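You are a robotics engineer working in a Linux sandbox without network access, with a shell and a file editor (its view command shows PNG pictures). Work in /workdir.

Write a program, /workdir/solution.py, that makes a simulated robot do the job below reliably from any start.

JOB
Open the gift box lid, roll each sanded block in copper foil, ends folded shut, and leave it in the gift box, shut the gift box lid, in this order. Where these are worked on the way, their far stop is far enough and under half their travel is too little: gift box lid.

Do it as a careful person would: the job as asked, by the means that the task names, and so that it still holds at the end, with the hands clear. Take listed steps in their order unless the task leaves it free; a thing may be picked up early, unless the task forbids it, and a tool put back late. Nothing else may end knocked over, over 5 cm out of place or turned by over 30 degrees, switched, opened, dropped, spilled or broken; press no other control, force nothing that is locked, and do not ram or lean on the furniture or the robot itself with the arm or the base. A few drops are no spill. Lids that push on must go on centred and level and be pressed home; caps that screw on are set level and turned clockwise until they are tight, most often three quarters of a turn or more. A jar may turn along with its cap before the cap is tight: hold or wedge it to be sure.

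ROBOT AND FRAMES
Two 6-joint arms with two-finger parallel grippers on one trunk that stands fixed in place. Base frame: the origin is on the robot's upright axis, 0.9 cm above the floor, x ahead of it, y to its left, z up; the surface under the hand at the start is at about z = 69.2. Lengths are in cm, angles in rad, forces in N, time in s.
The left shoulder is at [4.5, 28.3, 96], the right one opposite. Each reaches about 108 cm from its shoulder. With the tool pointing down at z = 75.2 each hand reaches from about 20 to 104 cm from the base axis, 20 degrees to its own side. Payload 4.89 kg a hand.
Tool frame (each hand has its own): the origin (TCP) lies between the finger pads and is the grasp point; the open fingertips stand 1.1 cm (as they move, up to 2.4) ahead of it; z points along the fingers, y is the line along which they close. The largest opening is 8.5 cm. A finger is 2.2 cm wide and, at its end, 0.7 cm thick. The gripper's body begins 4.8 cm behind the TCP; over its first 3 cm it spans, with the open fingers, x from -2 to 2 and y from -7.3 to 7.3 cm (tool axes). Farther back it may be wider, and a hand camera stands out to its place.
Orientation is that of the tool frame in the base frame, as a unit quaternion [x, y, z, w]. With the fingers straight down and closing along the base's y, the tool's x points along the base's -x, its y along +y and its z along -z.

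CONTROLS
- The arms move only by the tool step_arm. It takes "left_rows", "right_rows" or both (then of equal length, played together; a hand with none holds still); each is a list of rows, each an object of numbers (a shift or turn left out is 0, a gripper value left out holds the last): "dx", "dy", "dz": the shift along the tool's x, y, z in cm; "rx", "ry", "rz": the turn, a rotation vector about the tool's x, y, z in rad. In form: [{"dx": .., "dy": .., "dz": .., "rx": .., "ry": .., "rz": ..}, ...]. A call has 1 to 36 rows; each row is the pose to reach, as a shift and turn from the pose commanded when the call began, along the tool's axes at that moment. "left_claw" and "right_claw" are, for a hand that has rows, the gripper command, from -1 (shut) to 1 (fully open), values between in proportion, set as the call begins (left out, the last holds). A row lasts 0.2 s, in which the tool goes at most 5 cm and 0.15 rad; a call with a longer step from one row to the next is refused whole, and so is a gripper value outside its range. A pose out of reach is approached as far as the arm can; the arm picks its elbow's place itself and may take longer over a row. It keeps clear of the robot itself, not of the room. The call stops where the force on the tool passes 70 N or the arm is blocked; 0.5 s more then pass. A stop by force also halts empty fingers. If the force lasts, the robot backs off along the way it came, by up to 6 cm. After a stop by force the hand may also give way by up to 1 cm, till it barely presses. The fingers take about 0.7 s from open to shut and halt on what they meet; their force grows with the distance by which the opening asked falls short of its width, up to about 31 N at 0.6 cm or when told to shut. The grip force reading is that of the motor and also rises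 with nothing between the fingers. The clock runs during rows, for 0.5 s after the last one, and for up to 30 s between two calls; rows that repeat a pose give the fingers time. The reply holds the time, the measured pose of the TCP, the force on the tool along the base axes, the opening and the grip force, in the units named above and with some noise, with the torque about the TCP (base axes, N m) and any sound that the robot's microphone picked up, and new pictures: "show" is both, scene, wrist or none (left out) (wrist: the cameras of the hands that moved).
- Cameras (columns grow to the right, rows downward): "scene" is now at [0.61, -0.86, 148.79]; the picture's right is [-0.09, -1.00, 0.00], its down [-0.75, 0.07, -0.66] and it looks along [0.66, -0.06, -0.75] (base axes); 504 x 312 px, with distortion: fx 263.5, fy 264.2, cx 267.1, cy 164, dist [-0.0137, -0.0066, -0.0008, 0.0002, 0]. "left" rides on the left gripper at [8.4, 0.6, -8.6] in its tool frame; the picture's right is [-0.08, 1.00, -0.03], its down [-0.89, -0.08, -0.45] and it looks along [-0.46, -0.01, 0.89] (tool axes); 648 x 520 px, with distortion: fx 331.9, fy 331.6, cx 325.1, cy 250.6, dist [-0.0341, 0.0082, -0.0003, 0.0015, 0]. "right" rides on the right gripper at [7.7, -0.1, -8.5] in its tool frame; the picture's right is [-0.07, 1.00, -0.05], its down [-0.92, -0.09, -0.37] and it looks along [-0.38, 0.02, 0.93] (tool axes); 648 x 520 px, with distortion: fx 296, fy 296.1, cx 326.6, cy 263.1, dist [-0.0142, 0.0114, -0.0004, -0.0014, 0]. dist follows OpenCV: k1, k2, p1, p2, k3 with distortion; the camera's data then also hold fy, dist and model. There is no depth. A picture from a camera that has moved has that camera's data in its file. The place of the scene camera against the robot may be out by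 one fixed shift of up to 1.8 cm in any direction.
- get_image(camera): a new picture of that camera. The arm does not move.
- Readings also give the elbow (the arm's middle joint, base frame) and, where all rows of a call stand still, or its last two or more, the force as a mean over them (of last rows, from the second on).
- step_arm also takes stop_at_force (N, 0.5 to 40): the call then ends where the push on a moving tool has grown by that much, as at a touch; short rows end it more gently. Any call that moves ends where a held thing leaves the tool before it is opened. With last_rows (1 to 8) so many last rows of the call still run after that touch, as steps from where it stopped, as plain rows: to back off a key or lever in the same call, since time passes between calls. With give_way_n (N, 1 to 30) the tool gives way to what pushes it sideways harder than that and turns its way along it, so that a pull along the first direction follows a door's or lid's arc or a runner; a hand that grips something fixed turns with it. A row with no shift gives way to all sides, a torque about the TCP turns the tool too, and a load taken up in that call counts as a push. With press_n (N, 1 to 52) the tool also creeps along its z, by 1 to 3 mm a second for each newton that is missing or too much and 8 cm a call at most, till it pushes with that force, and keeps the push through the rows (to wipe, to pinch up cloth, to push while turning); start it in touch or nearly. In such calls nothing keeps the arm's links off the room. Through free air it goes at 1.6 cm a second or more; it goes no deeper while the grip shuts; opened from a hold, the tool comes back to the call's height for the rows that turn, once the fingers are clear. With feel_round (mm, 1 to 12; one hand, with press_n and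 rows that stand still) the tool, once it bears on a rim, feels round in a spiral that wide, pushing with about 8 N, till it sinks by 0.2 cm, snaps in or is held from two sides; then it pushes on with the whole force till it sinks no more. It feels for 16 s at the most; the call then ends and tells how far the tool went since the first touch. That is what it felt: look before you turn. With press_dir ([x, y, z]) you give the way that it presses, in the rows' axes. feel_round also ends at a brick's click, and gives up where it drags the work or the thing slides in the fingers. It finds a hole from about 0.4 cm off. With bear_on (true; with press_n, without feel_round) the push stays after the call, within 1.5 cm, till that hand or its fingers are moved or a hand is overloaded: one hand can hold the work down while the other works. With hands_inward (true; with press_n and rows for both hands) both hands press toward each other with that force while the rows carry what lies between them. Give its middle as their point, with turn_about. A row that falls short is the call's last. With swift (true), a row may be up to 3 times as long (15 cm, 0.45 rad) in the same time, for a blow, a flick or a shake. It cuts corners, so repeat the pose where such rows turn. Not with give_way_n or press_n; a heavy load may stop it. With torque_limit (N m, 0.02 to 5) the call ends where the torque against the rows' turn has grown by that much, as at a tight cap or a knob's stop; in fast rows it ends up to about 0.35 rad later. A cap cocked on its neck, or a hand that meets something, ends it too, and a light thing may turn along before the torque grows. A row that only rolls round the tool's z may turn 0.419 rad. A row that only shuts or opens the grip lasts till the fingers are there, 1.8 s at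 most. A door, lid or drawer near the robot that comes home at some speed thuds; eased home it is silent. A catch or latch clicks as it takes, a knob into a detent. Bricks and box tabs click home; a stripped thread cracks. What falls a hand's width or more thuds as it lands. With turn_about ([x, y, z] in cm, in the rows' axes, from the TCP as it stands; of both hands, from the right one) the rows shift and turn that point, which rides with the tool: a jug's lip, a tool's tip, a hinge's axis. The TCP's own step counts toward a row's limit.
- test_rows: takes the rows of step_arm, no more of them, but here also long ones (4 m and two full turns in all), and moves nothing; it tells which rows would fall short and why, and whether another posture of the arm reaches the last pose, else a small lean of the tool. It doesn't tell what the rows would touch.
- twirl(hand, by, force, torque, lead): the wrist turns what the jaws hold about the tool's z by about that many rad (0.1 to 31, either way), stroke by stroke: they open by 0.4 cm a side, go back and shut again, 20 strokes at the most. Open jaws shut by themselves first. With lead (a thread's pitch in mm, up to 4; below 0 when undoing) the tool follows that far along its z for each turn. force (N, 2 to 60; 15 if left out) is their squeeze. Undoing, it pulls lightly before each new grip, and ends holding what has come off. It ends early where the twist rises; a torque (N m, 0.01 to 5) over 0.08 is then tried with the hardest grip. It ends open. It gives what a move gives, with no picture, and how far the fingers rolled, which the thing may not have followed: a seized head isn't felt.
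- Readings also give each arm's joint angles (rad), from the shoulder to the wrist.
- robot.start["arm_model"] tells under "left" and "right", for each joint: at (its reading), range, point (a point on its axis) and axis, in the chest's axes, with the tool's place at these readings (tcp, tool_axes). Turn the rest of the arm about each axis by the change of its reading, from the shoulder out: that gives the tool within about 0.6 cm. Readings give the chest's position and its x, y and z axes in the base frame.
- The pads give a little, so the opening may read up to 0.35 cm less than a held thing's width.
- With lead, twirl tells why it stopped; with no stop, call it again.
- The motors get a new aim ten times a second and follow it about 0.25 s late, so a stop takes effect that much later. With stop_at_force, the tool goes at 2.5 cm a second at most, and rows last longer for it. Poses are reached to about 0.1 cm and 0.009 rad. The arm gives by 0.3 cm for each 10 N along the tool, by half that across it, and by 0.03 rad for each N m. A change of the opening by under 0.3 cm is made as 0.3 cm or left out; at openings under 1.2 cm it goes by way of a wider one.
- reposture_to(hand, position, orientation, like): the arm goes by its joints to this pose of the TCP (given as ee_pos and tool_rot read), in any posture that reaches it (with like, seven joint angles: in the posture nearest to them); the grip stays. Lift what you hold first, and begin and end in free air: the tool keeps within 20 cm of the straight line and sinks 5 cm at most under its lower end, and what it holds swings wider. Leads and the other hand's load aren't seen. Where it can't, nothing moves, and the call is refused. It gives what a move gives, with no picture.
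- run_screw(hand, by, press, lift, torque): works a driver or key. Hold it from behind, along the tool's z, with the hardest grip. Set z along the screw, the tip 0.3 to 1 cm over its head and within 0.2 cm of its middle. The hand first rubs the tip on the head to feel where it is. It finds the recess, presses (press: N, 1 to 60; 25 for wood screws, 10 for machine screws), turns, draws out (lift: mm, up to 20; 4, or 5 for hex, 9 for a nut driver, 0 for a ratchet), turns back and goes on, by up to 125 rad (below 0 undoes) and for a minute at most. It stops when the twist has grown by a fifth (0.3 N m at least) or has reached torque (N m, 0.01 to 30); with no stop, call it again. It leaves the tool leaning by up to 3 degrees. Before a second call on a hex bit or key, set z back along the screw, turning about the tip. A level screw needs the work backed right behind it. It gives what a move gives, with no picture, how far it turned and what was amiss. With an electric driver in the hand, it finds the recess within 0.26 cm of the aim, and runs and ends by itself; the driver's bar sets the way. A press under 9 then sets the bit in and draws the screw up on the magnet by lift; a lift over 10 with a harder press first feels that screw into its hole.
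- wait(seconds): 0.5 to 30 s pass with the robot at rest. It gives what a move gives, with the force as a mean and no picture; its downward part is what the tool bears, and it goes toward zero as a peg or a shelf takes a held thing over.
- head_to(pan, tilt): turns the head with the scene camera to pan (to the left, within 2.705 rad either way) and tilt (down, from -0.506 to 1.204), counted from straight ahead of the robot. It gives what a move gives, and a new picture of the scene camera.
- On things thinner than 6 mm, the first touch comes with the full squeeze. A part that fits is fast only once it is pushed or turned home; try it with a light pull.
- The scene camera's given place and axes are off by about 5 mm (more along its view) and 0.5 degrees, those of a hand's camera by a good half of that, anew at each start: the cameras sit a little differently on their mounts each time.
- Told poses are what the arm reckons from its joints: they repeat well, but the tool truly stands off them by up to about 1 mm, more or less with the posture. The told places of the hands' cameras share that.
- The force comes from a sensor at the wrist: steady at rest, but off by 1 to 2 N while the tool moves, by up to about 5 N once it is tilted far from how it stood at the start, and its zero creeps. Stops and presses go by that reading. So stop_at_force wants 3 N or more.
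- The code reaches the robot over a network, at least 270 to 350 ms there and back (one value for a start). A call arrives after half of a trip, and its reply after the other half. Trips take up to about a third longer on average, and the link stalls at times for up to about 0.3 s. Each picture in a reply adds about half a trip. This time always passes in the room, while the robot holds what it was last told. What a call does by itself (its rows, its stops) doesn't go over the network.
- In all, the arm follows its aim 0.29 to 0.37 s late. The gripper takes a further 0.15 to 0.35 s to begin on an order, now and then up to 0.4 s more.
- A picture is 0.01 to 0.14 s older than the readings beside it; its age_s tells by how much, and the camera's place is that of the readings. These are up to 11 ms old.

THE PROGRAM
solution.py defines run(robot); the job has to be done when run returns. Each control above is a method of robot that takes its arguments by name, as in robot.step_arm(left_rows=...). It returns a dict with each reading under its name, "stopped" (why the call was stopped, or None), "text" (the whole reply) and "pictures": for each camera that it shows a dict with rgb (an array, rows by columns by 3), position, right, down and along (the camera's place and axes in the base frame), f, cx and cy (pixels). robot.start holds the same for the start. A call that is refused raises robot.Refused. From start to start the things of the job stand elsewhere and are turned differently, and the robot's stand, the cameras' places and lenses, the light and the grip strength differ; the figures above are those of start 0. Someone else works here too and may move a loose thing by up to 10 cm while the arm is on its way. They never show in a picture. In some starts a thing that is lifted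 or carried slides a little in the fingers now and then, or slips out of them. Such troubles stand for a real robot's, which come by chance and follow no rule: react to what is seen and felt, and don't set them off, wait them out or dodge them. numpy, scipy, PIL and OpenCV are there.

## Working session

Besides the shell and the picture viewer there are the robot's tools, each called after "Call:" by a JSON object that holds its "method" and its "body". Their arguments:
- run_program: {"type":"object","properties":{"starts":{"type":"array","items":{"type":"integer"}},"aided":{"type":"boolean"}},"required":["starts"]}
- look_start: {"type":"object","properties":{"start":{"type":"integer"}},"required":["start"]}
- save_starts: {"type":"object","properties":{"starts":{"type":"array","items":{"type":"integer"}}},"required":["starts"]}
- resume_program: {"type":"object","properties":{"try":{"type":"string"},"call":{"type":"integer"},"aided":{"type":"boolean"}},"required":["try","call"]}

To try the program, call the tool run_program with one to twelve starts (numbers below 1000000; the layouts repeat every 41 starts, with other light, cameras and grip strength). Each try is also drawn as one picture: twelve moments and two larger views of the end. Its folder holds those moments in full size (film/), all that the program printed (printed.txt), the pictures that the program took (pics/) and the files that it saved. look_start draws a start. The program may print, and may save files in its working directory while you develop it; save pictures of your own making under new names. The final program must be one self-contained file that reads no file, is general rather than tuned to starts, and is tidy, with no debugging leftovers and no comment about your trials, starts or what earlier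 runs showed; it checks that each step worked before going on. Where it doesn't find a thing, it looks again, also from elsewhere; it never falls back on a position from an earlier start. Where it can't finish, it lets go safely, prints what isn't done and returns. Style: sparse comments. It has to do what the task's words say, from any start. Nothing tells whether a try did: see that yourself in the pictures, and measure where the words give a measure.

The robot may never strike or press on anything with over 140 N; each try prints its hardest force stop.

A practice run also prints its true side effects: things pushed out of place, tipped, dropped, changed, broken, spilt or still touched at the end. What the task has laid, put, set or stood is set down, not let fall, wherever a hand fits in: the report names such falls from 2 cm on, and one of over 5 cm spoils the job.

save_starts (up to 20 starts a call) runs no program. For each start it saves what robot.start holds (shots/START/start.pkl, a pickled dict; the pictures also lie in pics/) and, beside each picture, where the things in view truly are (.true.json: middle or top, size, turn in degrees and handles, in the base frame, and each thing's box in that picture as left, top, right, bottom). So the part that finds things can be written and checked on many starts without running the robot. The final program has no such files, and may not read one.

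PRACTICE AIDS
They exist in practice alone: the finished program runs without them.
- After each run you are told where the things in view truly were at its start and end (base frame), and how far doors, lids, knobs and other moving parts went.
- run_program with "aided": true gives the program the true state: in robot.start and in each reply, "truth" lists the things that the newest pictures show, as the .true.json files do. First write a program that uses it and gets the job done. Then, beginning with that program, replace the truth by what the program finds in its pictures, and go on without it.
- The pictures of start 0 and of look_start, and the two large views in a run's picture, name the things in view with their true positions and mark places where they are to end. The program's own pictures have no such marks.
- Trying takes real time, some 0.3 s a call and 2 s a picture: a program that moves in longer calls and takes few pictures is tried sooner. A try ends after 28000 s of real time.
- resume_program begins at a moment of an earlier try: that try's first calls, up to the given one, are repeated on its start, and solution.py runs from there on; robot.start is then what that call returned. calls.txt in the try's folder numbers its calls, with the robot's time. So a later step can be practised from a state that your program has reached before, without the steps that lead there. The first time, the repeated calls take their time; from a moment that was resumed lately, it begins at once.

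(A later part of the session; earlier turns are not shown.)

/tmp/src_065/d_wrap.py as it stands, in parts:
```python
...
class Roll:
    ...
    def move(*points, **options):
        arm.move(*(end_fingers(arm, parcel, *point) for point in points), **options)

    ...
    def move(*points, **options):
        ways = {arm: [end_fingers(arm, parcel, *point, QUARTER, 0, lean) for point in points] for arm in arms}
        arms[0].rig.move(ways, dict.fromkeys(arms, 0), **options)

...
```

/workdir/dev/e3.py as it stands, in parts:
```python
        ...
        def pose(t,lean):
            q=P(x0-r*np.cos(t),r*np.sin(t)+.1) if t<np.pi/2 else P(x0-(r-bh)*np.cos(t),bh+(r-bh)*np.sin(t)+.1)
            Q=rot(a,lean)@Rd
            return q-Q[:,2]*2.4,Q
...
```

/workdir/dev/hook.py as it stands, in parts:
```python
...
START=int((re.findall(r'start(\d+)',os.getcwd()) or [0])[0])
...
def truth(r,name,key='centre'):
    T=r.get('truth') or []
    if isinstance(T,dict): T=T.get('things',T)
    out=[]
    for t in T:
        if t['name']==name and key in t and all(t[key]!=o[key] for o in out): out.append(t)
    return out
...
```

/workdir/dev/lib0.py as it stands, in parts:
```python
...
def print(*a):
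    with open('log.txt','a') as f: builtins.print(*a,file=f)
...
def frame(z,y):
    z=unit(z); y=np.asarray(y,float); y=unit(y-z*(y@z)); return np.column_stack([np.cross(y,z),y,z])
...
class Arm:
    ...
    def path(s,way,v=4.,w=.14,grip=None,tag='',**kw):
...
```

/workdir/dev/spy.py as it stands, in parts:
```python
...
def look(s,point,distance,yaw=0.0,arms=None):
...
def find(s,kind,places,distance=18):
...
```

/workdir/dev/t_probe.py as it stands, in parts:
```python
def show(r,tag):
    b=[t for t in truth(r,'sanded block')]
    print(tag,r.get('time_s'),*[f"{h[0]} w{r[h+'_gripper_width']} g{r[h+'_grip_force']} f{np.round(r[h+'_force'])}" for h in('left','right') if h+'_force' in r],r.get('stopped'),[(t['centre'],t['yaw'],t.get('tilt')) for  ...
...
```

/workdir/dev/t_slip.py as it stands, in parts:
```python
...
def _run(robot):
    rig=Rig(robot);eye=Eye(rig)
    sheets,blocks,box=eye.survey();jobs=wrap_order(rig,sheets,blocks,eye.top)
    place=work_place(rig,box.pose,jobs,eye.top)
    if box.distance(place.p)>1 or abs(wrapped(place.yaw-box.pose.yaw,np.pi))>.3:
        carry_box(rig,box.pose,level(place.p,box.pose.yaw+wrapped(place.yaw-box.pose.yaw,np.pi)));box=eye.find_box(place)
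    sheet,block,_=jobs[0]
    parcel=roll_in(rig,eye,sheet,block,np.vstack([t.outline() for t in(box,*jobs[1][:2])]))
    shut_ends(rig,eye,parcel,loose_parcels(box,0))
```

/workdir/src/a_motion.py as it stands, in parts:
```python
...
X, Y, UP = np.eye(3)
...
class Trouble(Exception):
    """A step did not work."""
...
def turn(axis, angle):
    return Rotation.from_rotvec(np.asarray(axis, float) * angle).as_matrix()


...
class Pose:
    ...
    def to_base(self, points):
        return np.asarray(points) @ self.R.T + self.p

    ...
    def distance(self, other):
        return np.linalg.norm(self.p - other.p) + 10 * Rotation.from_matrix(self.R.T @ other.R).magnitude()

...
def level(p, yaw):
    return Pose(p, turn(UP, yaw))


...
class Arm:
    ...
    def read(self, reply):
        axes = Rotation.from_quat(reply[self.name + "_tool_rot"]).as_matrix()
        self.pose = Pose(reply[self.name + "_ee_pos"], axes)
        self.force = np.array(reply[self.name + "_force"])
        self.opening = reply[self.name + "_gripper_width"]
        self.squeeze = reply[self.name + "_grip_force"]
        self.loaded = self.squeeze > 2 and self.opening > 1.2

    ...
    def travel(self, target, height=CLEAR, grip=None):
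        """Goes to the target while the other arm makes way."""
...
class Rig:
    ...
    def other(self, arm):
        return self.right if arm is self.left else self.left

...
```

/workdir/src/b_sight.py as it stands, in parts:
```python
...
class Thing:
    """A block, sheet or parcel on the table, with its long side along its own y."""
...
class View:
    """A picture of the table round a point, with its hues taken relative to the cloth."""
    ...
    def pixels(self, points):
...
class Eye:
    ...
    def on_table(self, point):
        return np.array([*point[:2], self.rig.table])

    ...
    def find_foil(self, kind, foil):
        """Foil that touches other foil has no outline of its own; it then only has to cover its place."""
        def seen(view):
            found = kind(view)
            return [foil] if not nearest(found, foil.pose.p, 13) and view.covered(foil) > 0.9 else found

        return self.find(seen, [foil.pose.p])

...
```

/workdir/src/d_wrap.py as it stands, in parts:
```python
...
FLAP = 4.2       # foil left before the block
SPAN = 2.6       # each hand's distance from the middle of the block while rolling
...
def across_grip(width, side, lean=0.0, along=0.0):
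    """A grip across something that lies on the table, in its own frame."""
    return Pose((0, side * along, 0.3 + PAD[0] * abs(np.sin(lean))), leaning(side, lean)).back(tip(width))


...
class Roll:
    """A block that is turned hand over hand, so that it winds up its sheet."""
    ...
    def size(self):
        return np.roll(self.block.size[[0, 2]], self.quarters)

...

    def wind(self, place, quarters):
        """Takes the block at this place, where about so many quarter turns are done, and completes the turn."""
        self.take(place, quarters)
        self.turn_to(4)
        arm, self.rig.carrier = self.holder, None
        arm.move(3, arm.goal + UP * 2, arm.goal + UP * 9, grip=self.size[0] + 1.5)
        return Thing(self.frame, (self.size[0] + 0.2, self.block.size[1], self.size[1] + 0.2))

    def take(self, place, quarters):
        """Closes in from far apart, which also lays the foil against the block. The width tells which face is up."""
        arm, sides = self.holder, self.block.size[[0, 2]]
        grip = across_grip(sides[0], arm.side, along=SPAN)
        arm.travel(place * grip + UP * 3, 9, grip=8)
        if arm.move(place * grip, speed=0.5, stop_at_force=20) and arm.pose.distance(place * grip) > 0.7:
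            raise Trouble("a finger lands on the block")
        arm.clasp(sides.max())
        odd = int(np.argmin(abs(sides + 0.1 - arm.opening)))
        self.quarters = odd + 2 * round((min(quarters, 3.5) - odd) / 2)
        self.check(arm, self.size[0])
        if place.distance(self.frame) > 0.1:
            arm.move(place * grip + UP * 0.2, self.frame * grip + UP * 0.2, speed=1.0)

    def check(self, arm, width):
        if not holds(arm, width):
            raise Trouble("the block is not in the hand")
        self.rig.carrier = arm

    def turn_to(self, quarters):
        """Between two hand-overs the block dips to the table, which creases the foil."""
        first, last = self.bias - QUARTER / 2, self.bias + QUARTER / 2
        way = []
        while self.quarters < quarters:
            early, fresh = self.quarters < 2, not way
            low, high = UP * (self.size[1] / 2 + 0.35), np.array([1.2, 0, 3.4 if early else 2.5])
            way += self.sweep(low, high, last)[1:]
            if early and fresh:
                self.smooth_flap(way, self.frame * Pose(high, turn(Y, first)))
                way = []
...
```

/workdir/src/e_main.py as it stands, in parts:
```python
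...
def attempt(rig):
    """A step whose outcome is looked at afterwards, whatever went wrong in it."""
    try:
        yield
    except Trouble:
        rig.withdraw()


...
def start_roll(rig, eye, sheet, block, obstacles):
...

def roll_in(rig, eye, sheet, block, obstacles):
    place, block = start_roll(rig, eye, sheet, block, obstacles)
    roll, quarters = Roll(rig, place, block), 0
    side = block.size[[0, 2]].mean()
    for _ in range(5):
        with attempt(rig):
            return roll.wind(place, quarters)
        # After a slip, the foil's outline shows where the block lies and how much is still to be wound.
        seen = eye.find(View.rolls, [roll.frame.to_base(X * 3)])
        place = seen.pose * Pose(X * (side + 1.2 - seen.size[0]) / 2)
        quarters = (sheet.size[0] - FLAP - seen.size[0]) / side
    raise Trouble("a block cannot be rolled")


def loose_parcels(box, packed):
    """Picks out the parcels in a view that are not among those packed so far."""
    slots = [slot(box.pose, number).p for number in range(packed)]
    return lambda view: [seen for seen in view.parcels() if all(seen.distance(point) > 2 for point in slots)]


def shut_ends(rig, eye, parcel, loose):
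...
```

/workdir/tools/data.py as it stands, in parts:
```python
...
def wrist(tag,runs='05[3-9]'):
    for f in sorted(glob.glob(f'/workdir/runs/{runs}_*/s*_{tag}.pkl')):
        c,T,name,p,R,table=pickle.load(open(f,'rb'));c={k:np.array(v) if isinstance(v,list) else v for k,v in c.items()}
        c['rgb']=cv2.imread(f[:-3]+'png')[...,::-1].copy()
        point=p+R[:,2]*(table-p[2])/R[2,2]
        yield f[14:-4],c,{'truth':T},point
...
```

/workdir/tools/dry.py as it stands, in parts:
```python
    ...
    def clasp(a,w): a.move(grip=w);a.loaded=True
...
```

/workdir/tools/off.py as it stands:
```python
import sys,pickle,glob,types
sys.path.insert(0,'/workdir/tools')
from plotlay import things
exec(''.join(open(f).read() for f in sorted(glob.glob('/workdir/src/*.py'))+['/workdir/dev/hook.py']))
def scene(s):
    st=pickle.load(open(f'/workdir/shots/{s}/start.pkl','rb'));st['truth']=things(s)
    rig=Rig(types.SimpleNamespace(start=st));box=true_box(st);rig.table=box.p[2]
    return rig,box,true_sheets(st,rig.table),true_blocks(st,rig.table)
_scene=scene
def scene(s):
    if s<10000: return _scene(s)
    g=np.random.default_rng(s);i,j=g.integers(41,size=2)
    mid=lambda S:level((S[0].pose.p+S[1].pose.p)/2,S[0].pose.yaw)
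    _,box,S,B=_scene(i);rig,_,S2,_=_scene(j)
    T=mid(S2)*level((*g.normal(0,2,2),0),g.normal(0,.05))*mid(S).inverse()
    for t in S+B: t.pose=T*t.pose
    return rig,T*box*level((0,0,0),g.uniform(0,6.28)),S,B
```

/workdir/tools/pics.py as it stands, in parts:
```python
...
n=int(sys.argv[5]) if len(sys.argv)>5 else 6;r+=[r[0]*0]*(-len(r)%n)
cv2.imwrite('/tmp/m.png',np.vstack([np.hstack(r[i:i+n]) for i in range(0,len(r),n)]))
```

```bash
cd /workdir; for s in 9 36; do echo == $s; sed -n '/SEE flap/,/fold_end/p' runs/080_start$s/log.txt | head -50 | cut -c1-190; done; cat tools/data.py
```

```text
== 9
SEE flap 0.0
59 [153] take R18 p[56.43 -3.84 76.21] f[0 -0 0] w8.05 g0
60 [155] take R7 p[56.41 -3.81 73.2 ] f[0 -1 0] w8.05 g0
61 [157] clasp R1 p[56.42 -3.81 73.24] f[1 -0 -0] w2.83 g8
SEE take [0. 0.] 0.0 q 0 0 w 2.83
62 [162] smooth_flap L22 p[55.52 -1.95 78.61] f[1 -0 -1] w8.53 g0 R22 p[58.74 -3.4 75.13] f[0 -0 1] w2.83 g8
63 [165] smooth_flap L9 p[58.65 -1.34 75.68] f[0 0 -0] w8.53 g0
64 [168] smooth_flap L10 p[53.14 -2.36 81.73] f[1 -0 -1] w8.53 g0
65 [173] hand_over L20 p[55.8 1.32 74.83] f[1 -0 -1] w4.81 g0 R20 p[58.75 -3.4 75.09] f[0 -0 1] w2.83 g9
66 [176] clasp L1 p[55.77 1.33 74.78] f[1 0 -1] w1.97 g12
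67 [179] hand_over R10 p[64.45 -14.59 78.65] f[1 0 2] w4.05 g0
68 [185] hand_over L24 p[57.46 1.63 74.86] f[-2 -0 1] w1.97 g11 R24 p[56.36 -3.91 75.04] f[-0 -0 -1] w5.75 g0
69 [187] clasp L4 p[57.46 1.63 74.86] f[-2 -0 1] w2.83 g0
70 [193] clasp L1 p[57.46 1.63 74.86] f[-2 -0 1] w1.49 g0
SEE DROP (7, 0) False
71 [195] clasp R1 p[56.33 -3.9 75.03] f[-1 -0 -1] w2.48 g0
RAISE the block has slipped out
72 [199] withdraw L11 p[59.6 2.03 90.58] f[-2 -1 1] w2.67 g0
73 [202] withdraw R11 p[54.22 -4.25 90.59] f[0 0 -2] w3.65 g0
74 [207] look L18 p[58.85 -0.75 88.61] f[0 0 0] w8.48 g0 R18 p[54.3 -24.71 87.71] f[-0 0 -0] w3.65 g0
75 [0] picture
SEE tube18l off1.2 [ 9.4 21.4] ERR[-2.4  0.5 -0.3]
76 [211] take L10 p[55.89 0.86 76.34] f[0 -0 1] w7.99 g0
77 [213] take L7 p[55.88 0.83 73.27] f[0 -0 1] w7.97 g0
78 [215] clasp L1 p[55.88 0.83 73.29] f[0 0 1] w2.48 g0
79 [217] clasp L1 p[55.88 0.83 73.29] f[0 0 1] w2.08 g2
80 [218] clasp L1 p[55.88 0.83 73.28] f[0 -0 1] w2.05 g6
81 [220] clasp L1 p[55.88 0.83 73.28] f[0 -0 0] w2.0 g15
82 [222] take L4 p[55.49 1.25 73.36] f[0 -1 0] w2.0 g15
SEE take [ 1.2 -0.3] 0.31 q 1.5 1 w 2.0
83 [226] smooth_flap L18 p[57.53 1.63 74.81] f[-2 -1 1] w1.97 g12 R18 p[56.08 -0.63 78.6 ] f[-1 -1 -1] w8.53 g0
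84 [229] smooth_flap R9 p[59.01 -0.11 75.89] f[-2 -0 2] w8.64 g1
85 [232] smooth_flap R10 p[53.63 -1.18 81.8 ] f[-0 -0 -2] w8.53 g0
86 [237] hand_over L20 p[57.56 1.64 74.83] f[-2 -1 1] w1.97 g12 R20 p[56.39 -3.82 75.06] f[0 -0 -1] w5.83 g0
87 [240] clasp R1 p[56.43 -3.81 75.11] f[1 1 -0] w2.97 g14
88 [244] hand_over L10 p[58.78 14.07 78.29] f[-2 -1 2] w3.16 g0
89 [250] hand_over L24 p[55.67 1.25 74.05] f[-3 -0 5] w4.89 g0 R24 p[58.78 -3.38 74.23] f[0 -0 1] w2.97 g12
90 [253] clasp L1 p[55.78 1.32 73.87] f[-1 -2 -0] w2.05 g18
91 [256] hand_over R10 p[64.36 -14.72 77.68] f[0 -1 1] w4.05 g0
92 [262] hand_over L21 p[57.55 1.72 73.71] f[-2 -1 2] w2.05 g18 R21 p[56.36 -3.83 74.31] f[-2 -0 4] w5.75 g1
93 [265] clasp R1 p[56.45 -3.8 74.23] f[1 0 2] w2.97 g15
94 [268] hand_over L10 p[58.84 14.17 77.39] f[-2 -1 2] w3.13 g0
95 [270] turn_to R7 p[56.42 -3.76 73.48] f[1 -0 4] w2.97 g16
96 [273] wind R6 p[56.37 -3.85 82.35] f[1 -0 -0] w4.24 g0
97 [278] look L19 p[58.8 22.58 87.69] f[0 -0 1] w3.13 g0 R19 p[55.98 -1.26 88.57] f[0 -0 -0] w8.53 g0
98 [0] picture
SEE tube19r off0.7 [ 4.4 18.3] ERR[-0.4  1.1  1.6]
99 [283] shut_end R17 p[56.98 -6.86 77.53] f[1 0 0] w5.64 g0
100 [286] shut_end R11 p[56.38 -4.1 73.34] f[1 0 -0] w5.64 g0
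101 [288] clasp R1 p[56.39 -4.1 73.35] f[1 0 -0] w2.97 g13
== 36
SEE flap 0.0
58 [139] take R14 p[49.44 -14.85 76 ] f[0 0 -1] w8.04 g0
59 [141] take R6 p[49.47 -14.83 73.09] f[0 0 -0] w8.04 g0
60 [143] clasp R1 p[49.46 -14.81 73.1 ] f[0 0 -1] w2.64 g12
SEE take [0. 0.] -0.0 q 0 0 w 2.64
61 [148] smooth_flap L22 p[49.03 -12.84 78.36] f[-0 0 -1] w8.48 g0 R22 p[51.79 -14.7 75 ] f[1 -1 0] w2.64 g12
62 [151] smooth_flap L9 p[52.03 -12.73 75.44] f[0 0 -1] w8.48 g0
63 [154] smooth_flap L10 p[46.42 -12.9 81.39] f[0 0 -1] w8.48 g0
64 [159] hand_over L20 p[49.49 -9.58 74.72] f[0 0 -1] w4.8 g0 R20 p[51.8 -14.69 75 ] f[1 0 0] w2.64 g12
65 [161] clasp L1 p[49.49 -9.57 74.69] f[0 0 -0] w1.8 g15
66 [164] hand_over R10 p[55.83 -26.63 78.46] f[1 -0 0] w3.84 g0
67 [170] hand_over L24 p[51.39 -9.57 74.75] f[-0 -0 -1] w1.8 g14 R24 p[49.36 -14.84 74.88] f[2 -1 -0] w5.56 g0
68 [172] clasp R1 p[49.33 -14.82 74.9 ] f[2 -1 -2] w2.76 g23
69 [175] hand_over L5 p[52.09 -9.54 75.3 ] f[-0 0 -1] w3.08 g0
70 [177] hand_over R4 p[49.34 -14.82 74.88] f[2 -1 -2] w3.64 g0
71 [179] hand_over R1 p[49.33 -14.83 74.87] f[2 -1 -2] w2.04 g0
SEE DROP (8, 0.5) False
RAISE the block has slipped out
72 [182] withdraw L11 p[54.17 -9.47 90.45] f[-0 -0 -1] w4.28 g0
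73 [186] withdraw R11 p[47.22 -14.92 90.5 ] f[2 -1 -2] w3.24 g0
74 [192] look L23 p[54.23 21.97 87.6 ] f[-0 0 0] w4.28 g0 R23 p[52.32 -12.11 88.56] f[0 -0 -1] w8.52 g0
75 [0] picture
SEE tube18r off0.8 [ 9.5 21.6] ERR[-2.   0.2 -1.5]
76 [197] take L17 p[49.18 -9.91 76.24] f[0 -0 0] w8.0 g0 R17 p[52.29 -33.8 83.56] f[0 0 -0] w8.52 g0
77 [199] take L7 p[49.17 -9.84 73.25] f[0 0 0] w8.0 g0
78 [205] clasp L1 p[49.16 -9.83 73.25] f[0 0 0] w2.28 g0
79 [206] clasp L1 p[49.16 -9.83 73.25] f[-0 0 1] w1.84 g2
80 [208] clasp L1 p[49.17 -9.83 73.25] f[0 0 0] w1.8 g8
81 [209] take L3 p[49.27 -9.63 73.29] f[-0 -0 0] w1.8 g8
SEE take [ 0.6 -0.1] 0.24 q 1.5 1 w 1.8
82 [215] smooth_flap L22 p[51.36 -9.56 74.73] f[-0 -0 -1] w1.8 g8 R22 p[49.55 -11.6 78.34] f[0 -2 -1] w8.52 g0
83 [218] smooth_flap R9 p[52.21 -11.39 75.87] f[-8 2 9] w8.64 g2
84 [220] smooth_flap R10 p[46.89 -11.75 81.5 ] f[2 -2 -1] w8.52 g0
85 [225] hand_over L20 p[51.39 -9.53 74.75] f[0 0 -1] w1.76 g7 R20 p[49.4 -14.88 74.91] f[1 -1 -1] w5.64 g0
86 [228] clasp R1 p[49.39 -14.89 74.94] f[1 -1 -1] w2.76 g23
87 [231] hand_over L10 p[54.46 2.59 78.25] f[0 0 -1] w3.08 g0
88 [237] hand_over L24 p[49.45 -9.62 73.97] f[-3 0 4] w4.8 g0 R24 p[51.82 -14.72 74.09] f[1 -1 -0] w2.76 g23
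89 [239] clasp L1 p[49.5 -9.62 73.72] f[1 0 -0] w1.84 g17
90 [242] hand_over R10 p[55.72 -26.65 77.61] f[0 -0 0] w3.84 g0
91 [247] hand_over L21 p[51.44 -9.57 73.67] f[0 0 -0] w1.8 g17 R21 p[49.35 -14.85 74.12] f[-2 -2 4] w5.68 g1
92 [249] clasp R1 p[49.4 -14.86 74.04] f[4 -1 2] w2.76 g24
93 [252] hand_over L10 p[54.42 2.54 77.33] f[-0 -0 -0] w3.12 g0
94 [255] turn_to R7 p[49.43 -14.79 73.22] f[1 0 2] w2.76 g23
95 [257] wind R6 p[49.43 -14.89 82.21] f[1 0 -1] w4.08 g0
96 [261] look L16 p[54.48 21.94 87.59] f[0 -0 0] w3.12 g0 R16 p[49.31 -12.16 88.48] f[0 0 -0] w8.52 g0
97 [0] picture
SEE tube19r off1.2 [ 5.5 17.3] ERR[-0.7  0.9 -0.3]
98 [266] shut_end R17 p[49.5 -17.9 77.33] f[3 -2 -2] w5.4 g0
99 [269] shut_end R10 p[49.41 -15.14 73.24] f[3 -2 -2] w5.4 g0
100 [271] clasp R1 p[49.41 -15.13 73.27] f[3 -2 -2] w2.76 g23
import sys;sys.path.insert(0,'/workdir/tools')
from off import *
def wrist(tag,runs='05[3-9]'):
    for f in sorted(glob.glob(f'/workdir/runs/{runs}_*/s*_{tag}.pkl')):
        c,T,name,p,R,table=pickle.load(open(f,'rb'));c={k:np.array(v) if isinstance(v,list) else v for k,v in c.items()}
        c['rgb']=cv2.imread(f[:-3]+'png')[...,::-1].copy()
        point=p+R[:,2]*(table-p[2])/R[2,2]
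        yield f[14:-4],c,{'truth':T},point
def scenes():
    for s in sorted(int(d.split('/')[-1]) for d in glob.glob('/workdir/shots/*')):
        rig,box,sh,bl=scene(s);yield s,rig.robot.start['pictures']['scene'],rig,box,sh,bl
def calibrated(tag,runs='05[3-9]'):
    cache={}
    for f,c,T,pt in wrist(tag,runs):
        run=f.split('/')[0];key=run,round(float(c['f']),2)
        if run not in cache:
            cache[run]=1;eq={}
            for g in sorted(glob.glob(f'/workdir/runs/{run}/s*.pkl'))[:14]:
                k,TT,name,p,R,table=pickle.load(open(g,'rb'));k={a:np.array(v) if isinstance(v,list) else v for a,v in k.items()};k['rgb']=cv2.imread(g[:-3]+'png')[...,::-1].copy()
                q=p+R[:,2]*(table-p[2])/R[2,2];v=View(k,q);TT={'truth':TT}
                for tr,mask,h in((true_sheets(TT,table),v.copper,.1),(true_blocks(TT,table),v.wood,1.8)):
                    for m in v.things(mask,h,34,.1):
                        for t in tr:
                            if np.linalg.norm(m.pose.p-t.pose.p)<1.3 and abs(m.size-t.size).max()<.7:
                                r=(m.pose.p-v.camera.p);J=np.c_[np.eye(2),r[:2]/-r[2]]@v.camera.R
                                e=eq.setdefault((run,round(float(k['f']),2)),[]);e+=list(np.c_[J,(t.pose.p-m.pose.p)[:2]])
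                                if h<1:e.append(np.r_[v.camera.R[2]*19/-r[2],19-m.size[1]])
            for kk,e in eq.items():
                e=np.vstack([e,np.c_[np.eye(3)*.1,np.zeros(3)]]);cache[kk]=np.linalg.lstsq(e[:,:3],e[:,3],rcond=None)[0]
        if key in cache:
            c['position']=c['position']+np.column_stack([c[k] for k in('right','down','along')])@cache[key];yield f,c,T,pt
```

```bash
cd /workdir && cat > tools/slipview.py <<'E'
# slipview.py NNN : first 'tube' pictures with true block outline
import sys;sys.path.insert(0,'/workdir/tools')
from data import *
ims=[]
for f,c,T,pt in wrist('tube',sys.argv[1]):
    if not any(k in f for k in sys.argv[2].split(',')): continue
    v=View(c,pt);im=np.ascontiguousarray(c['rgb'][...,::-1])
    bs=truth(T,'sanded block')
    for t in bs:
        if np.hypot(*(np.array(t['centre'])-pt)[:2])<8:
            print(f,{k:t[k] for k in t if k not in('box','name')})
            b=level(t['centre'],np.radians(t['yaw']));s=np.array(t['size'])/2
            P=v.pixels(b.to_base([(x*s[0],y*s[1],s[2]) for x,y in((1,1),(1,-1),(-1,-1),(-1,1))]))[::-1].T
            cv2.polylines(im,[np.int32(P)],True,(0,255,0))
    r,cc=v.pixels(pt+UP*2).astype(int);im=cv2.copyMakeBorder(im,200,200,200,200,0)[r+200-110:r+200+110,cc+200-165:cc+200+165].copy()
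    cv2.putText(im,f[9:],(2,12),0,.45,(255,0,0));ims.append(im)
n=4;ims+=[ims[0]*0]*(-len(ims)%n)
cv2.imwrite('/tmp/m.png',np.vstack([np.hstack(ims[i:i+n]) for i in range(0,len(ims),n)]))
E
python3 tools/slipview.py 080 t9/s18,t9/s19,t36/s18,t36/s19,t10/s18,t10/s19,t10/s20,t15/s19,t15/s20,t12/s18,t12/s19,t33/s18,t33/s19,t4/s18,t4/s19,t40/s17
```

```text
080_start10/s18_tube {'centre': [54.9, 5.2, 70.6], 'size': [12.9, 2.8, 1.7], 'yaw': -55.0, 'tilt': 0, 'foot_top_z': [69.7, 71.4]}
080_start10/s19_tube {'centre': [51.4, 4.5, 71.1], 'size': [12.9, 2.8, 1.7], 'yaw': -75.0, 'tilt': 90, 'foot_top_z': [69.7, 72.5]}
080_start10/s20_tube {'centre': [50.9, 4.3, 71.0], 'size': [12.9, 2.8, 1.7], 'yaw': -71.0, 'tilt': 4, 'foot_top_z': [69.7, 72.2]}
080_start12/s18_tube {'centre': [55.5, -3.5, 71.8], 'size': [12.8, 2.8, 1.8], 'yaw': -89.0, 'tilt': 90, 'foot_top_z': [70.4, 73.2]}
080_start12/s19_tube {'centre': [52.1, -3.9, 71.7], 'size': [12.8, 2.8, 1.8], 'yaw': -82.0, 'tilt': 1, 'foot_top_z': [70.7, 72.7]}
080_start15/s19_tube {'centre': [50.3, 7.2, 70.5], 'size': [11.2, 2.4, 1.7], 'yaw': 83.0, 'tilt': 90, 'foot_top_z': [69.3, 71.7]}
080_start15/s20_tube {'centre': [50.2, 6.9, 70.5], 'size': [11.2, 2.4, 1.7], 'yaw': 84.0, 'tilt': 2, 'foot_top_z': [69.6, 71.4]}
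080_start33/s18_tube {'centre': [57.7, 8.4, 71.7], 'size': [12.2, 2.6, 1.9], 'yaw': 116.0, 'tilt': 91, 'foot_top_z': [70.3, 73.0]}
080_start33/s19_tube {'centre': [55.4, 8.0, 71.6], 'size': [12.2, 2.6, 1.9], 'yaw': 79.0, 'tilt': 3, 'foot_top_z': [70.3, 72.9]}
080_start36/s18_tube {'centre': [50.9, -12.1, 71.7], 'size': [12.0, 2.6, 1.7], 'yaw': -66.0, 'tilt': 93, 'foot_top_z': [70.4, 73.1]}
080_start36/s19_tube {'centre': [49.3, -12.3, 71.6], 'size': [12.0, 2.6, 1.7], 'yaw': -88.0, 'tilt': 4, 'foot_top_z': [70.4, 72.8]}
080_start4/s18_tube {'centre': [56.3, -12.0, 71.1], 'size': [12.1, 2.6, 1.8], 'yaw': 80.0, 'tilt': 178, 'foot_top_z': [70.2, 72.1]}
080_start4/s19_tube {'centre': [55.7, -11.2, 71.3], 'size': [12.1, 2.6, 1.8], 'yaw': 92.0, 'tilt': 1, 'foot_top_z': [70.3, 72.3]}
080_start40/s17_tube {'centre': [57.3, 5.3, 70.7], 'size': [12.0, 2.6, 1.9], 'yaw': 99.0, 'tilt': 179, 'foot_top_z': [69.7, 71.7]}
080_start9/s18_tube {'centre': [57.5, -0.8, 72.0], 'size': [12.9, 2.8, 1.9], 'yaw': -60.0, 'tilt': 91, 'foot_top_z': [70.6, 73.4]}
080_start9/s19_tube {'centre': [55.9, -0.7, 71.7], 'size': [12.9, 2.8, 1.9], 'yaw': -80.0, 'tilt': 2, 'foot_top_z': [70.6, 72.8]}
```

View /tmp/m.png

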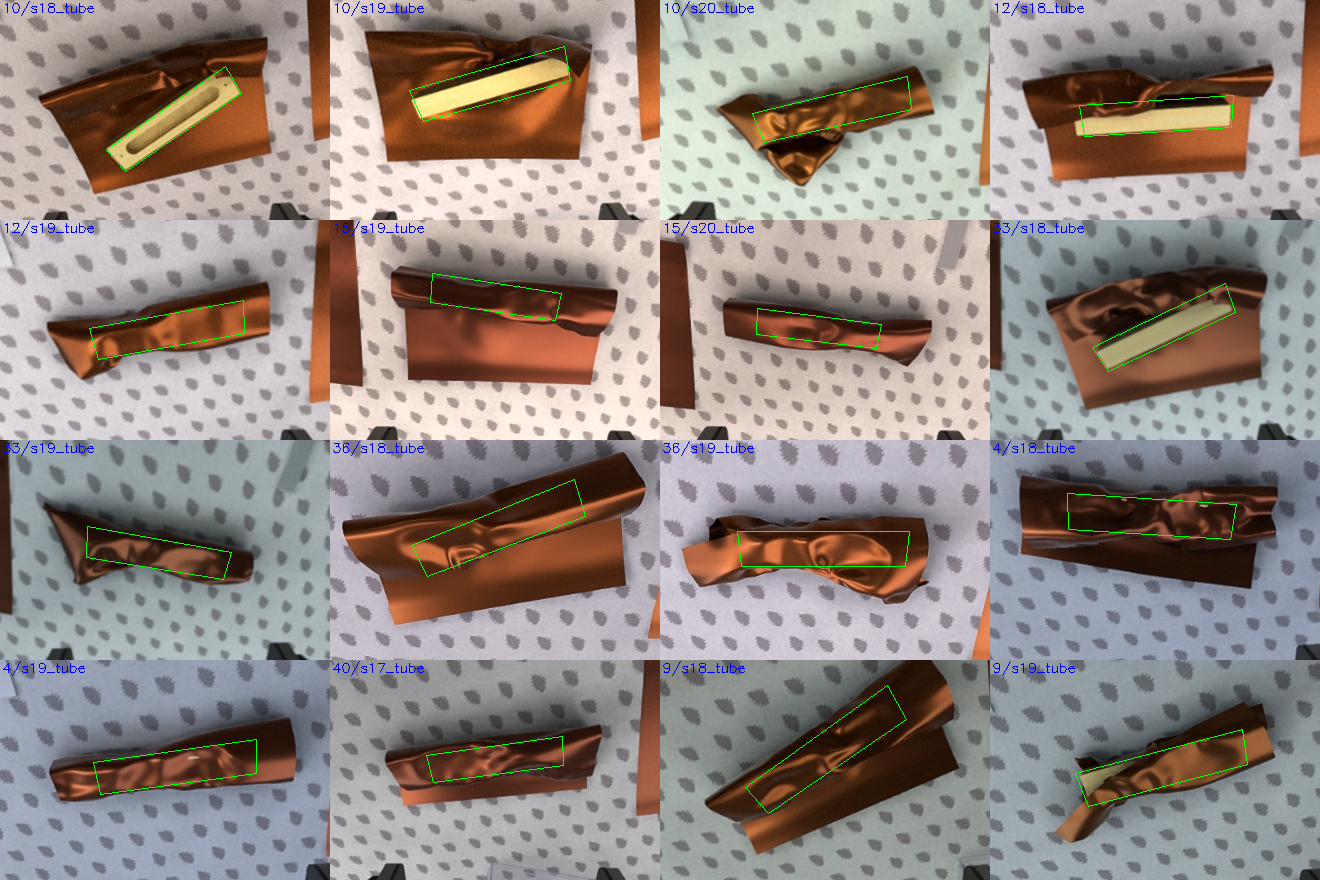

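```bash
cd /workdir && ls runs/079_start4920 runs/079_start4920/pics runs/078_start4920; cat dev/t_probe.py; cat runs/079_start4920/log.txt | cut -c1-250 | head -30; ls runs/077_start4929/pics | grep png | tr '\n' ' '; sed -n 85,100p runs/077_start4929/calls.txt | cut -c1-150
```

```text
runs/078_start4920:
calls.txt
film
film.png
pics
printed.txt
s01_left.png
s02_right.png
s03_scene.png
solution.py

runs/079_start4920:
calls.txt
film
film.png
pics
printed.txt
solution.py

runs/079_start4920/pics:
122_left.json
122_left.png
123_left.json
123_left.png
124_left.json
124_left.png
125_left.json
125_left.png
126_left.json
126_left.png
127_left.json
127_left.png
129_left.json
129_left.png
def show(r,tag):
    b=[t for t in truth(r,'sanded block')]
    print(tag,r.get('time_s'),*[f"{h[0]} w{r[h+'_gripper_width']} g{r[h+'_grip_force']} f{np.round(r[h+'_force'])}" for h in('left','right') if h+'_force' in r],r.get('stopped'),[(t['centre'],t['yaw'],t.get('tilt')) for t in b])
def run(robot):
    rig=Rig(robot);show(robot.start,'start')
    taker=max(rig.arms,key=lambda a:a.opening);g=taker.opening-3.3
    for i in range(2):
        r=robot.step_arm(**{taker.name+'_rows':[{'dx':0}],taker.name+'_claw':2*g/8.5-1});show(r,'clasp')
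    for c in('left','right','scene'): show(snap(robot,c,c),c)
000_left.png 000_right.png 000_scene.png 001_scene.png 006_left.png 009_left.png 011_left.png 014_right.png 016_right.png 019_right.png 021_right.png 024_left.png 026_right.png 029_left.png 031_left.png 041_left.png 076_left.png 078_left.png 080_left.png 095_right.png 096_right.png 108_right.png 155_right.png 171_left.png 184_left.png 197_left.png 215_left.png 217_left.png 219_right.png 235_left.png 253_left.png 270_left.png 288_right.png 300_right.png 305_left.png 307_left.png 309_left.png 311_right.png 313_scene.png 314_scene.png 85 239.0 s step_arm
86 245.8 s step_arm
87 252.2 s step_arm
88 255.7 s step_arm
89 259.4 s step_arm
90 265.0 s step_arm
91 267.7 s step_arm
92 271.5 s step_arm
93 277.4 s step_arm
94 280.4 s step_arm
95 281.7 s step_arm
96 282.9 s step_arm
97 285.1 s step_arm
98 287.6 s step_arm
99 289.9 s step_arm
100 291.7 s step_armcat: runs/079_start4920/log.txt: No such file or directory
```

```bash
cd /workdir && python3 - <<'E'
import cv2,numpy as np
fs=['runs/078_start4920/s01_left.png','runs/078_start4920/s02_right.png','runs/077_start4929/pics/095_right.png','runs/077_start4929/pics/096_right.png','runs/077_start4929/pics/108_right.png','runs/079_start4920/pics/122_left.png','runs/079_start4920/pics/125_left.png','runs/079_start4920/pics/129_left.png']
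ims=[]
for f in fs:
    im=cv2.resize(cv2.imread(f),None,fx=.6,fy=.6);cv2.putText(im,f[5:],(2,12),0,.4,(255,0,0));ims.append(im)
cv2.imwrite('/tmp/m.png',np.vstack([np.hstack(ims[:4]),np.hstack(ims[4:])]))
E
cat runs/078_start4920/printed.txt | cut -c1-300; cat runs/079_start4920/printed.txt | cut -c1-300; ls runs/077_start4920/pics | grep png | tr '\n' ' '
```

```text
start 248.8 l w5.47 g0.0 f[-4.  1.  1.] r w1.85 g15.2 f[ 1.  1. -0.] None [([55.0, 9.5, 72.2], -97.0, 125), ([78.4, -16.5, 70.2], -68.0, 0)]
clasp 254.8 l w2.2 g0.1 f[-3.  1.  0.] r w1.45 g0.0 f[2. 1. 0.] None [([55.7, 9.2, 71.0], -121.0, 54), ([78.4, -16.5, 70.2], -68.0, 0)]
clasp 255.9 l w2.2 g0.3 f[-4.  1.  1.] r w1.45 g0.2 f[1. 1. 0.] None [([55.7, 9.2, 71.0], -121.0, 54), ([78.4, -16.5, 70.2], -68.0, 0)]
left None None [([55.7, 9.2, 71.0], -121.0, 54), ([78.4, -16.5, 70.2], -68.0, 0)]
right None None [([55.7, 9.2, 71.0], -121.0, 54), ([78.4, -16.5, 70.2], -68.0, 0)]
scene None None [([55.7, 9.2, 71.0], -121.0, 54), ([78.4, -16.5, 70.2], -68.0, 0)]
248.8 r w1.85 g15.2 f[1.4, 1.0, -0.2] None {((55.0, 9.5, 72.2), -97.0, 125)}
[55.92, 6.73, 73.67] [54.42, 12.22, 73.79]
250.0 r w1.45 g0.0 f[1.3, 1.0, 0.2] None {((54.8, 9.4, 70.8), -96.0, 43)}
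251.3 r w1.45 g0.0 f[1.6, 1.1, 0.3] None {((54.8, 9.4, 70.8), -96.0, 43)}
252.6 r w1.45 g0.0 f[1.4, 1.0, 0.1] None {((54.8, 9.4, 70.8), -96.0, 43)}
253.8 r w1.45 g0.1 f[1.3, 1.2, 0.3] None {((54.8, 9.4, 70.8), -96.0, 43)}
255.1 r w1.45 g0.0 f[1.5, 1.1, 0.2] None {((54.8, 9.4, 70.8), -96.0, 43)}
256.5 r w1.45 g0.1 f[1.3, 1.1, 0.2] None {((54.8, 9.4, 70.8), -96.0, 43)}
257.8 r w1.45 g0.0 f[1.4, 1.0, 0.2] None {((54.8, 9.4, 70.8), -96.0, 43)}
000_left.png 000_right.png 000_scene.png 001_scene.png 006_left.png 009_left.png 011_left.png 014_right.png 016_right.png 019_right.png 021_left.png 024_right.png 027_right.png 029_left.png 032_left.png 042_left.png 076_left.png 078_left.png 080_left.png 093_left.png 094_left.png 106_left.png 149_left.png 168_left.png 187_right.png 191_left.png 194_left.png 196_left.png 198_left.png 209_left.png 211_right.png 213_right.png 224_right.png 225_right.png 237_right.png 261_right.png 277_left.png 295_right.png 299_right.png 301_right.png 303_right.png 305_left.png 316_left.png 322_left.png 329_left.png 
```

View /tmp/m.png

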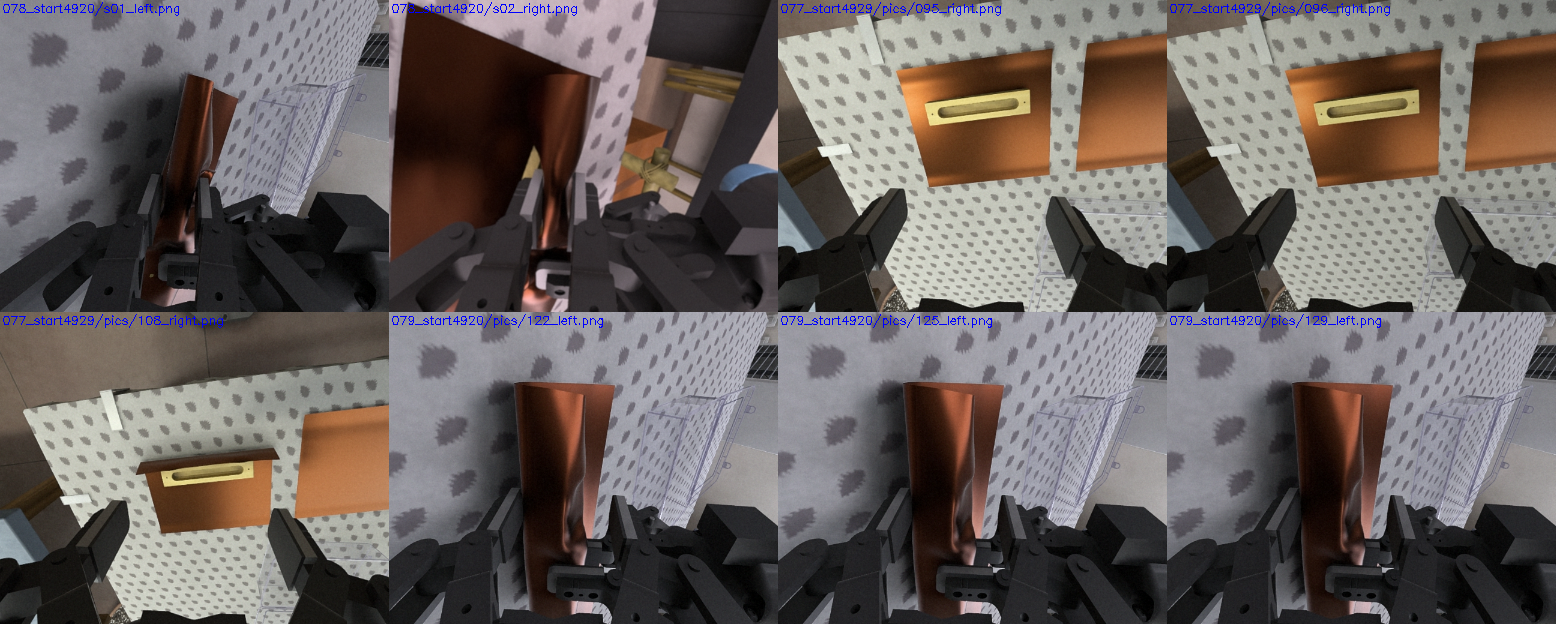

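```bash
cd /workdir && python3 - <<'E'
import re
p='src/d_wrap.py';s=open(p).read()
old=s[s.index('    def wind(self, place, quarters):'):s.index('    def check(self, arm, width):')]
new='''    def wind(self, place, quarters):
        """Takes the block at this place, where about so many quarter turns are done, and completes the turn."""
        self.take(place, quarters)
        self.turn_to(4)
        self.release(self.holder)
        return Thing(self.frame, (self.size[0] + 0.2, self.block.size[1], self.size[1] + 0.2))

    def pinch(self, arm, place, along):
        """Closes in from far apart, which lays the foil against the block."""
        grip = across_grip(self.block.size[0], arm.side, along=along)
        arm.travel(place * grip + UP * 3, 9, grip=8)
        if arm.move(place * grip, speed=0.5, stop_at_force=20) and arm.pose.distance(place * grip) > 0.7:
            raise Trouble("a finger lands on the block")
        arm.clasp(self.size.max())
        return grip

    def release(self, arm):
        self.rig.carrier = None
        arm.move(3, arm.goal + UP * 2, arm.goal + UP * 9, grip=arm.opening + 1.4)

    def gather(self, place):
        """Draws loose foil back to the block, from the middle outward."""
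        for arm, along in ((self.holder, 0), (self.holder, 4.5), (self.rig.other(self.holder), 4.5)):
            self.pinch(arm, place, along)
            self.release(arm)

    def take(self, place, quarters):
        """Grips the block and draws it to where it is rolled. Its width tells which face is up."""
        arm = self.holder
        grip = self.pinch(arm, place, SPAN)
        odd = int(np.argmin(abs(self.block.size[[0, 2]] + 0.1 - arm.opening)))
        self.quarters = odd + 2 * round((min(quarters, 3.5) - odd) / 2)
        self.check(arm, self.size[0])
        if place.distance(self.frame) > 0.1:
            arm.move(place * grip + UP * 0.2, self.frame * grip + UP * 0.2, speed=1.0)

'''
open(p,'w').write(s.replace(old,new))
p='src/e_main.py';s=open(p).read()
old=s[s.index('def roll_in('):s.index('def loose_parcels(')]
new='''def roll_in(rig, eye, sheet, block, obstacles):
    place, block = start_roll(rig, eye, sheet, block, obstacles)
    roll, quarters = Roll(rig, place, block), 0
    for _ in range(5):
        with attempt(rig):
            return roll.wind(place, quarters)
        # After a slip, the foil's outline shows about where the block lies and how much is still to be wound.
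        seen = eye.find(View.rolls, [roll.frame.to_base(X * 3)])
        place = seen.pose * Pose(X * (min(0.4 * seen.size[0], 3.1) - seen.size[0] / 2))
        quarters = (sheet.size[0] - FLAP - seen.size[0]) / roll.size.mean()
        with attempt(rig):
            roll.gather(place)
    raise Trouble("a block cannot be rolled")


'''
open(p,'w').write(s.replace(old,new))
s=open('dev/t_slip.py').read()
s=re.sub(r'CASES=.*',"CASES={**dict.fromkeys([9,36,12,2,50,77,53,43],(7,0)),33:(8,.5),74:(8,.5),24:(4,0),65:(4,0)}",s,1)
s=s.replace("    shut_ends(rig,eye,parcel,loose_parcels(box,0))\n","    eye.find_foil(loose_parcels(box,0),parcel)\n")
s+='''_g=Roll.gather;EYE=[]
_ei=Eye.__init__
def _e(s,rig): _ei(s,rig);EYE.append(s)
Eye.__init__=_e
def gather(s,place):
    if START<41: _g(s,place)
    else: a=s.rig.other(s.holder);s.pinch(a,place,SPAN);s.release(a)
    EYE[0].look(EYE[0].on_table(place.p),18)
Roll.gather=gather
'''
open('dev/t_slip2.py','w').write(s)
E
tools/build.sh && python3 tools/dry.py 0 7 2>&1 | tail -5; tools/build.sh dev/hook.py dev/spy.py dev/t_slip2.py
```

```text
0 [55. -2.] -0.14 769 carry[76.  5.]-0.4>[76.  5.]-0.2 {}
7 [63.  5.] -0.01 773 carry[86. -3.]-1.0>[86. -1.]0.0 {}
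{'pic': 27, 'feel_table': 9, 'look': 126, 'carry_box': 16, 'open_lid': 17, 'undo_catch': 32, 'lay_down': 19, 'pick_up': 43, 'set_down': 40, 'raise_flap': 52, 'pinch': 15, 'smooth_flap': 22, 'hand_over': 79, 'turn_to': 5, 'release': 4, 'shut_end': 46, 'fold_end': 156, 'bare_end': 16, 'lower_lid': 18, 'press_lid': 13, 'withdraw': 4, 'take': 2}<stdin>:62: DeprecationWarning: 'count' is passed as positional argument
```

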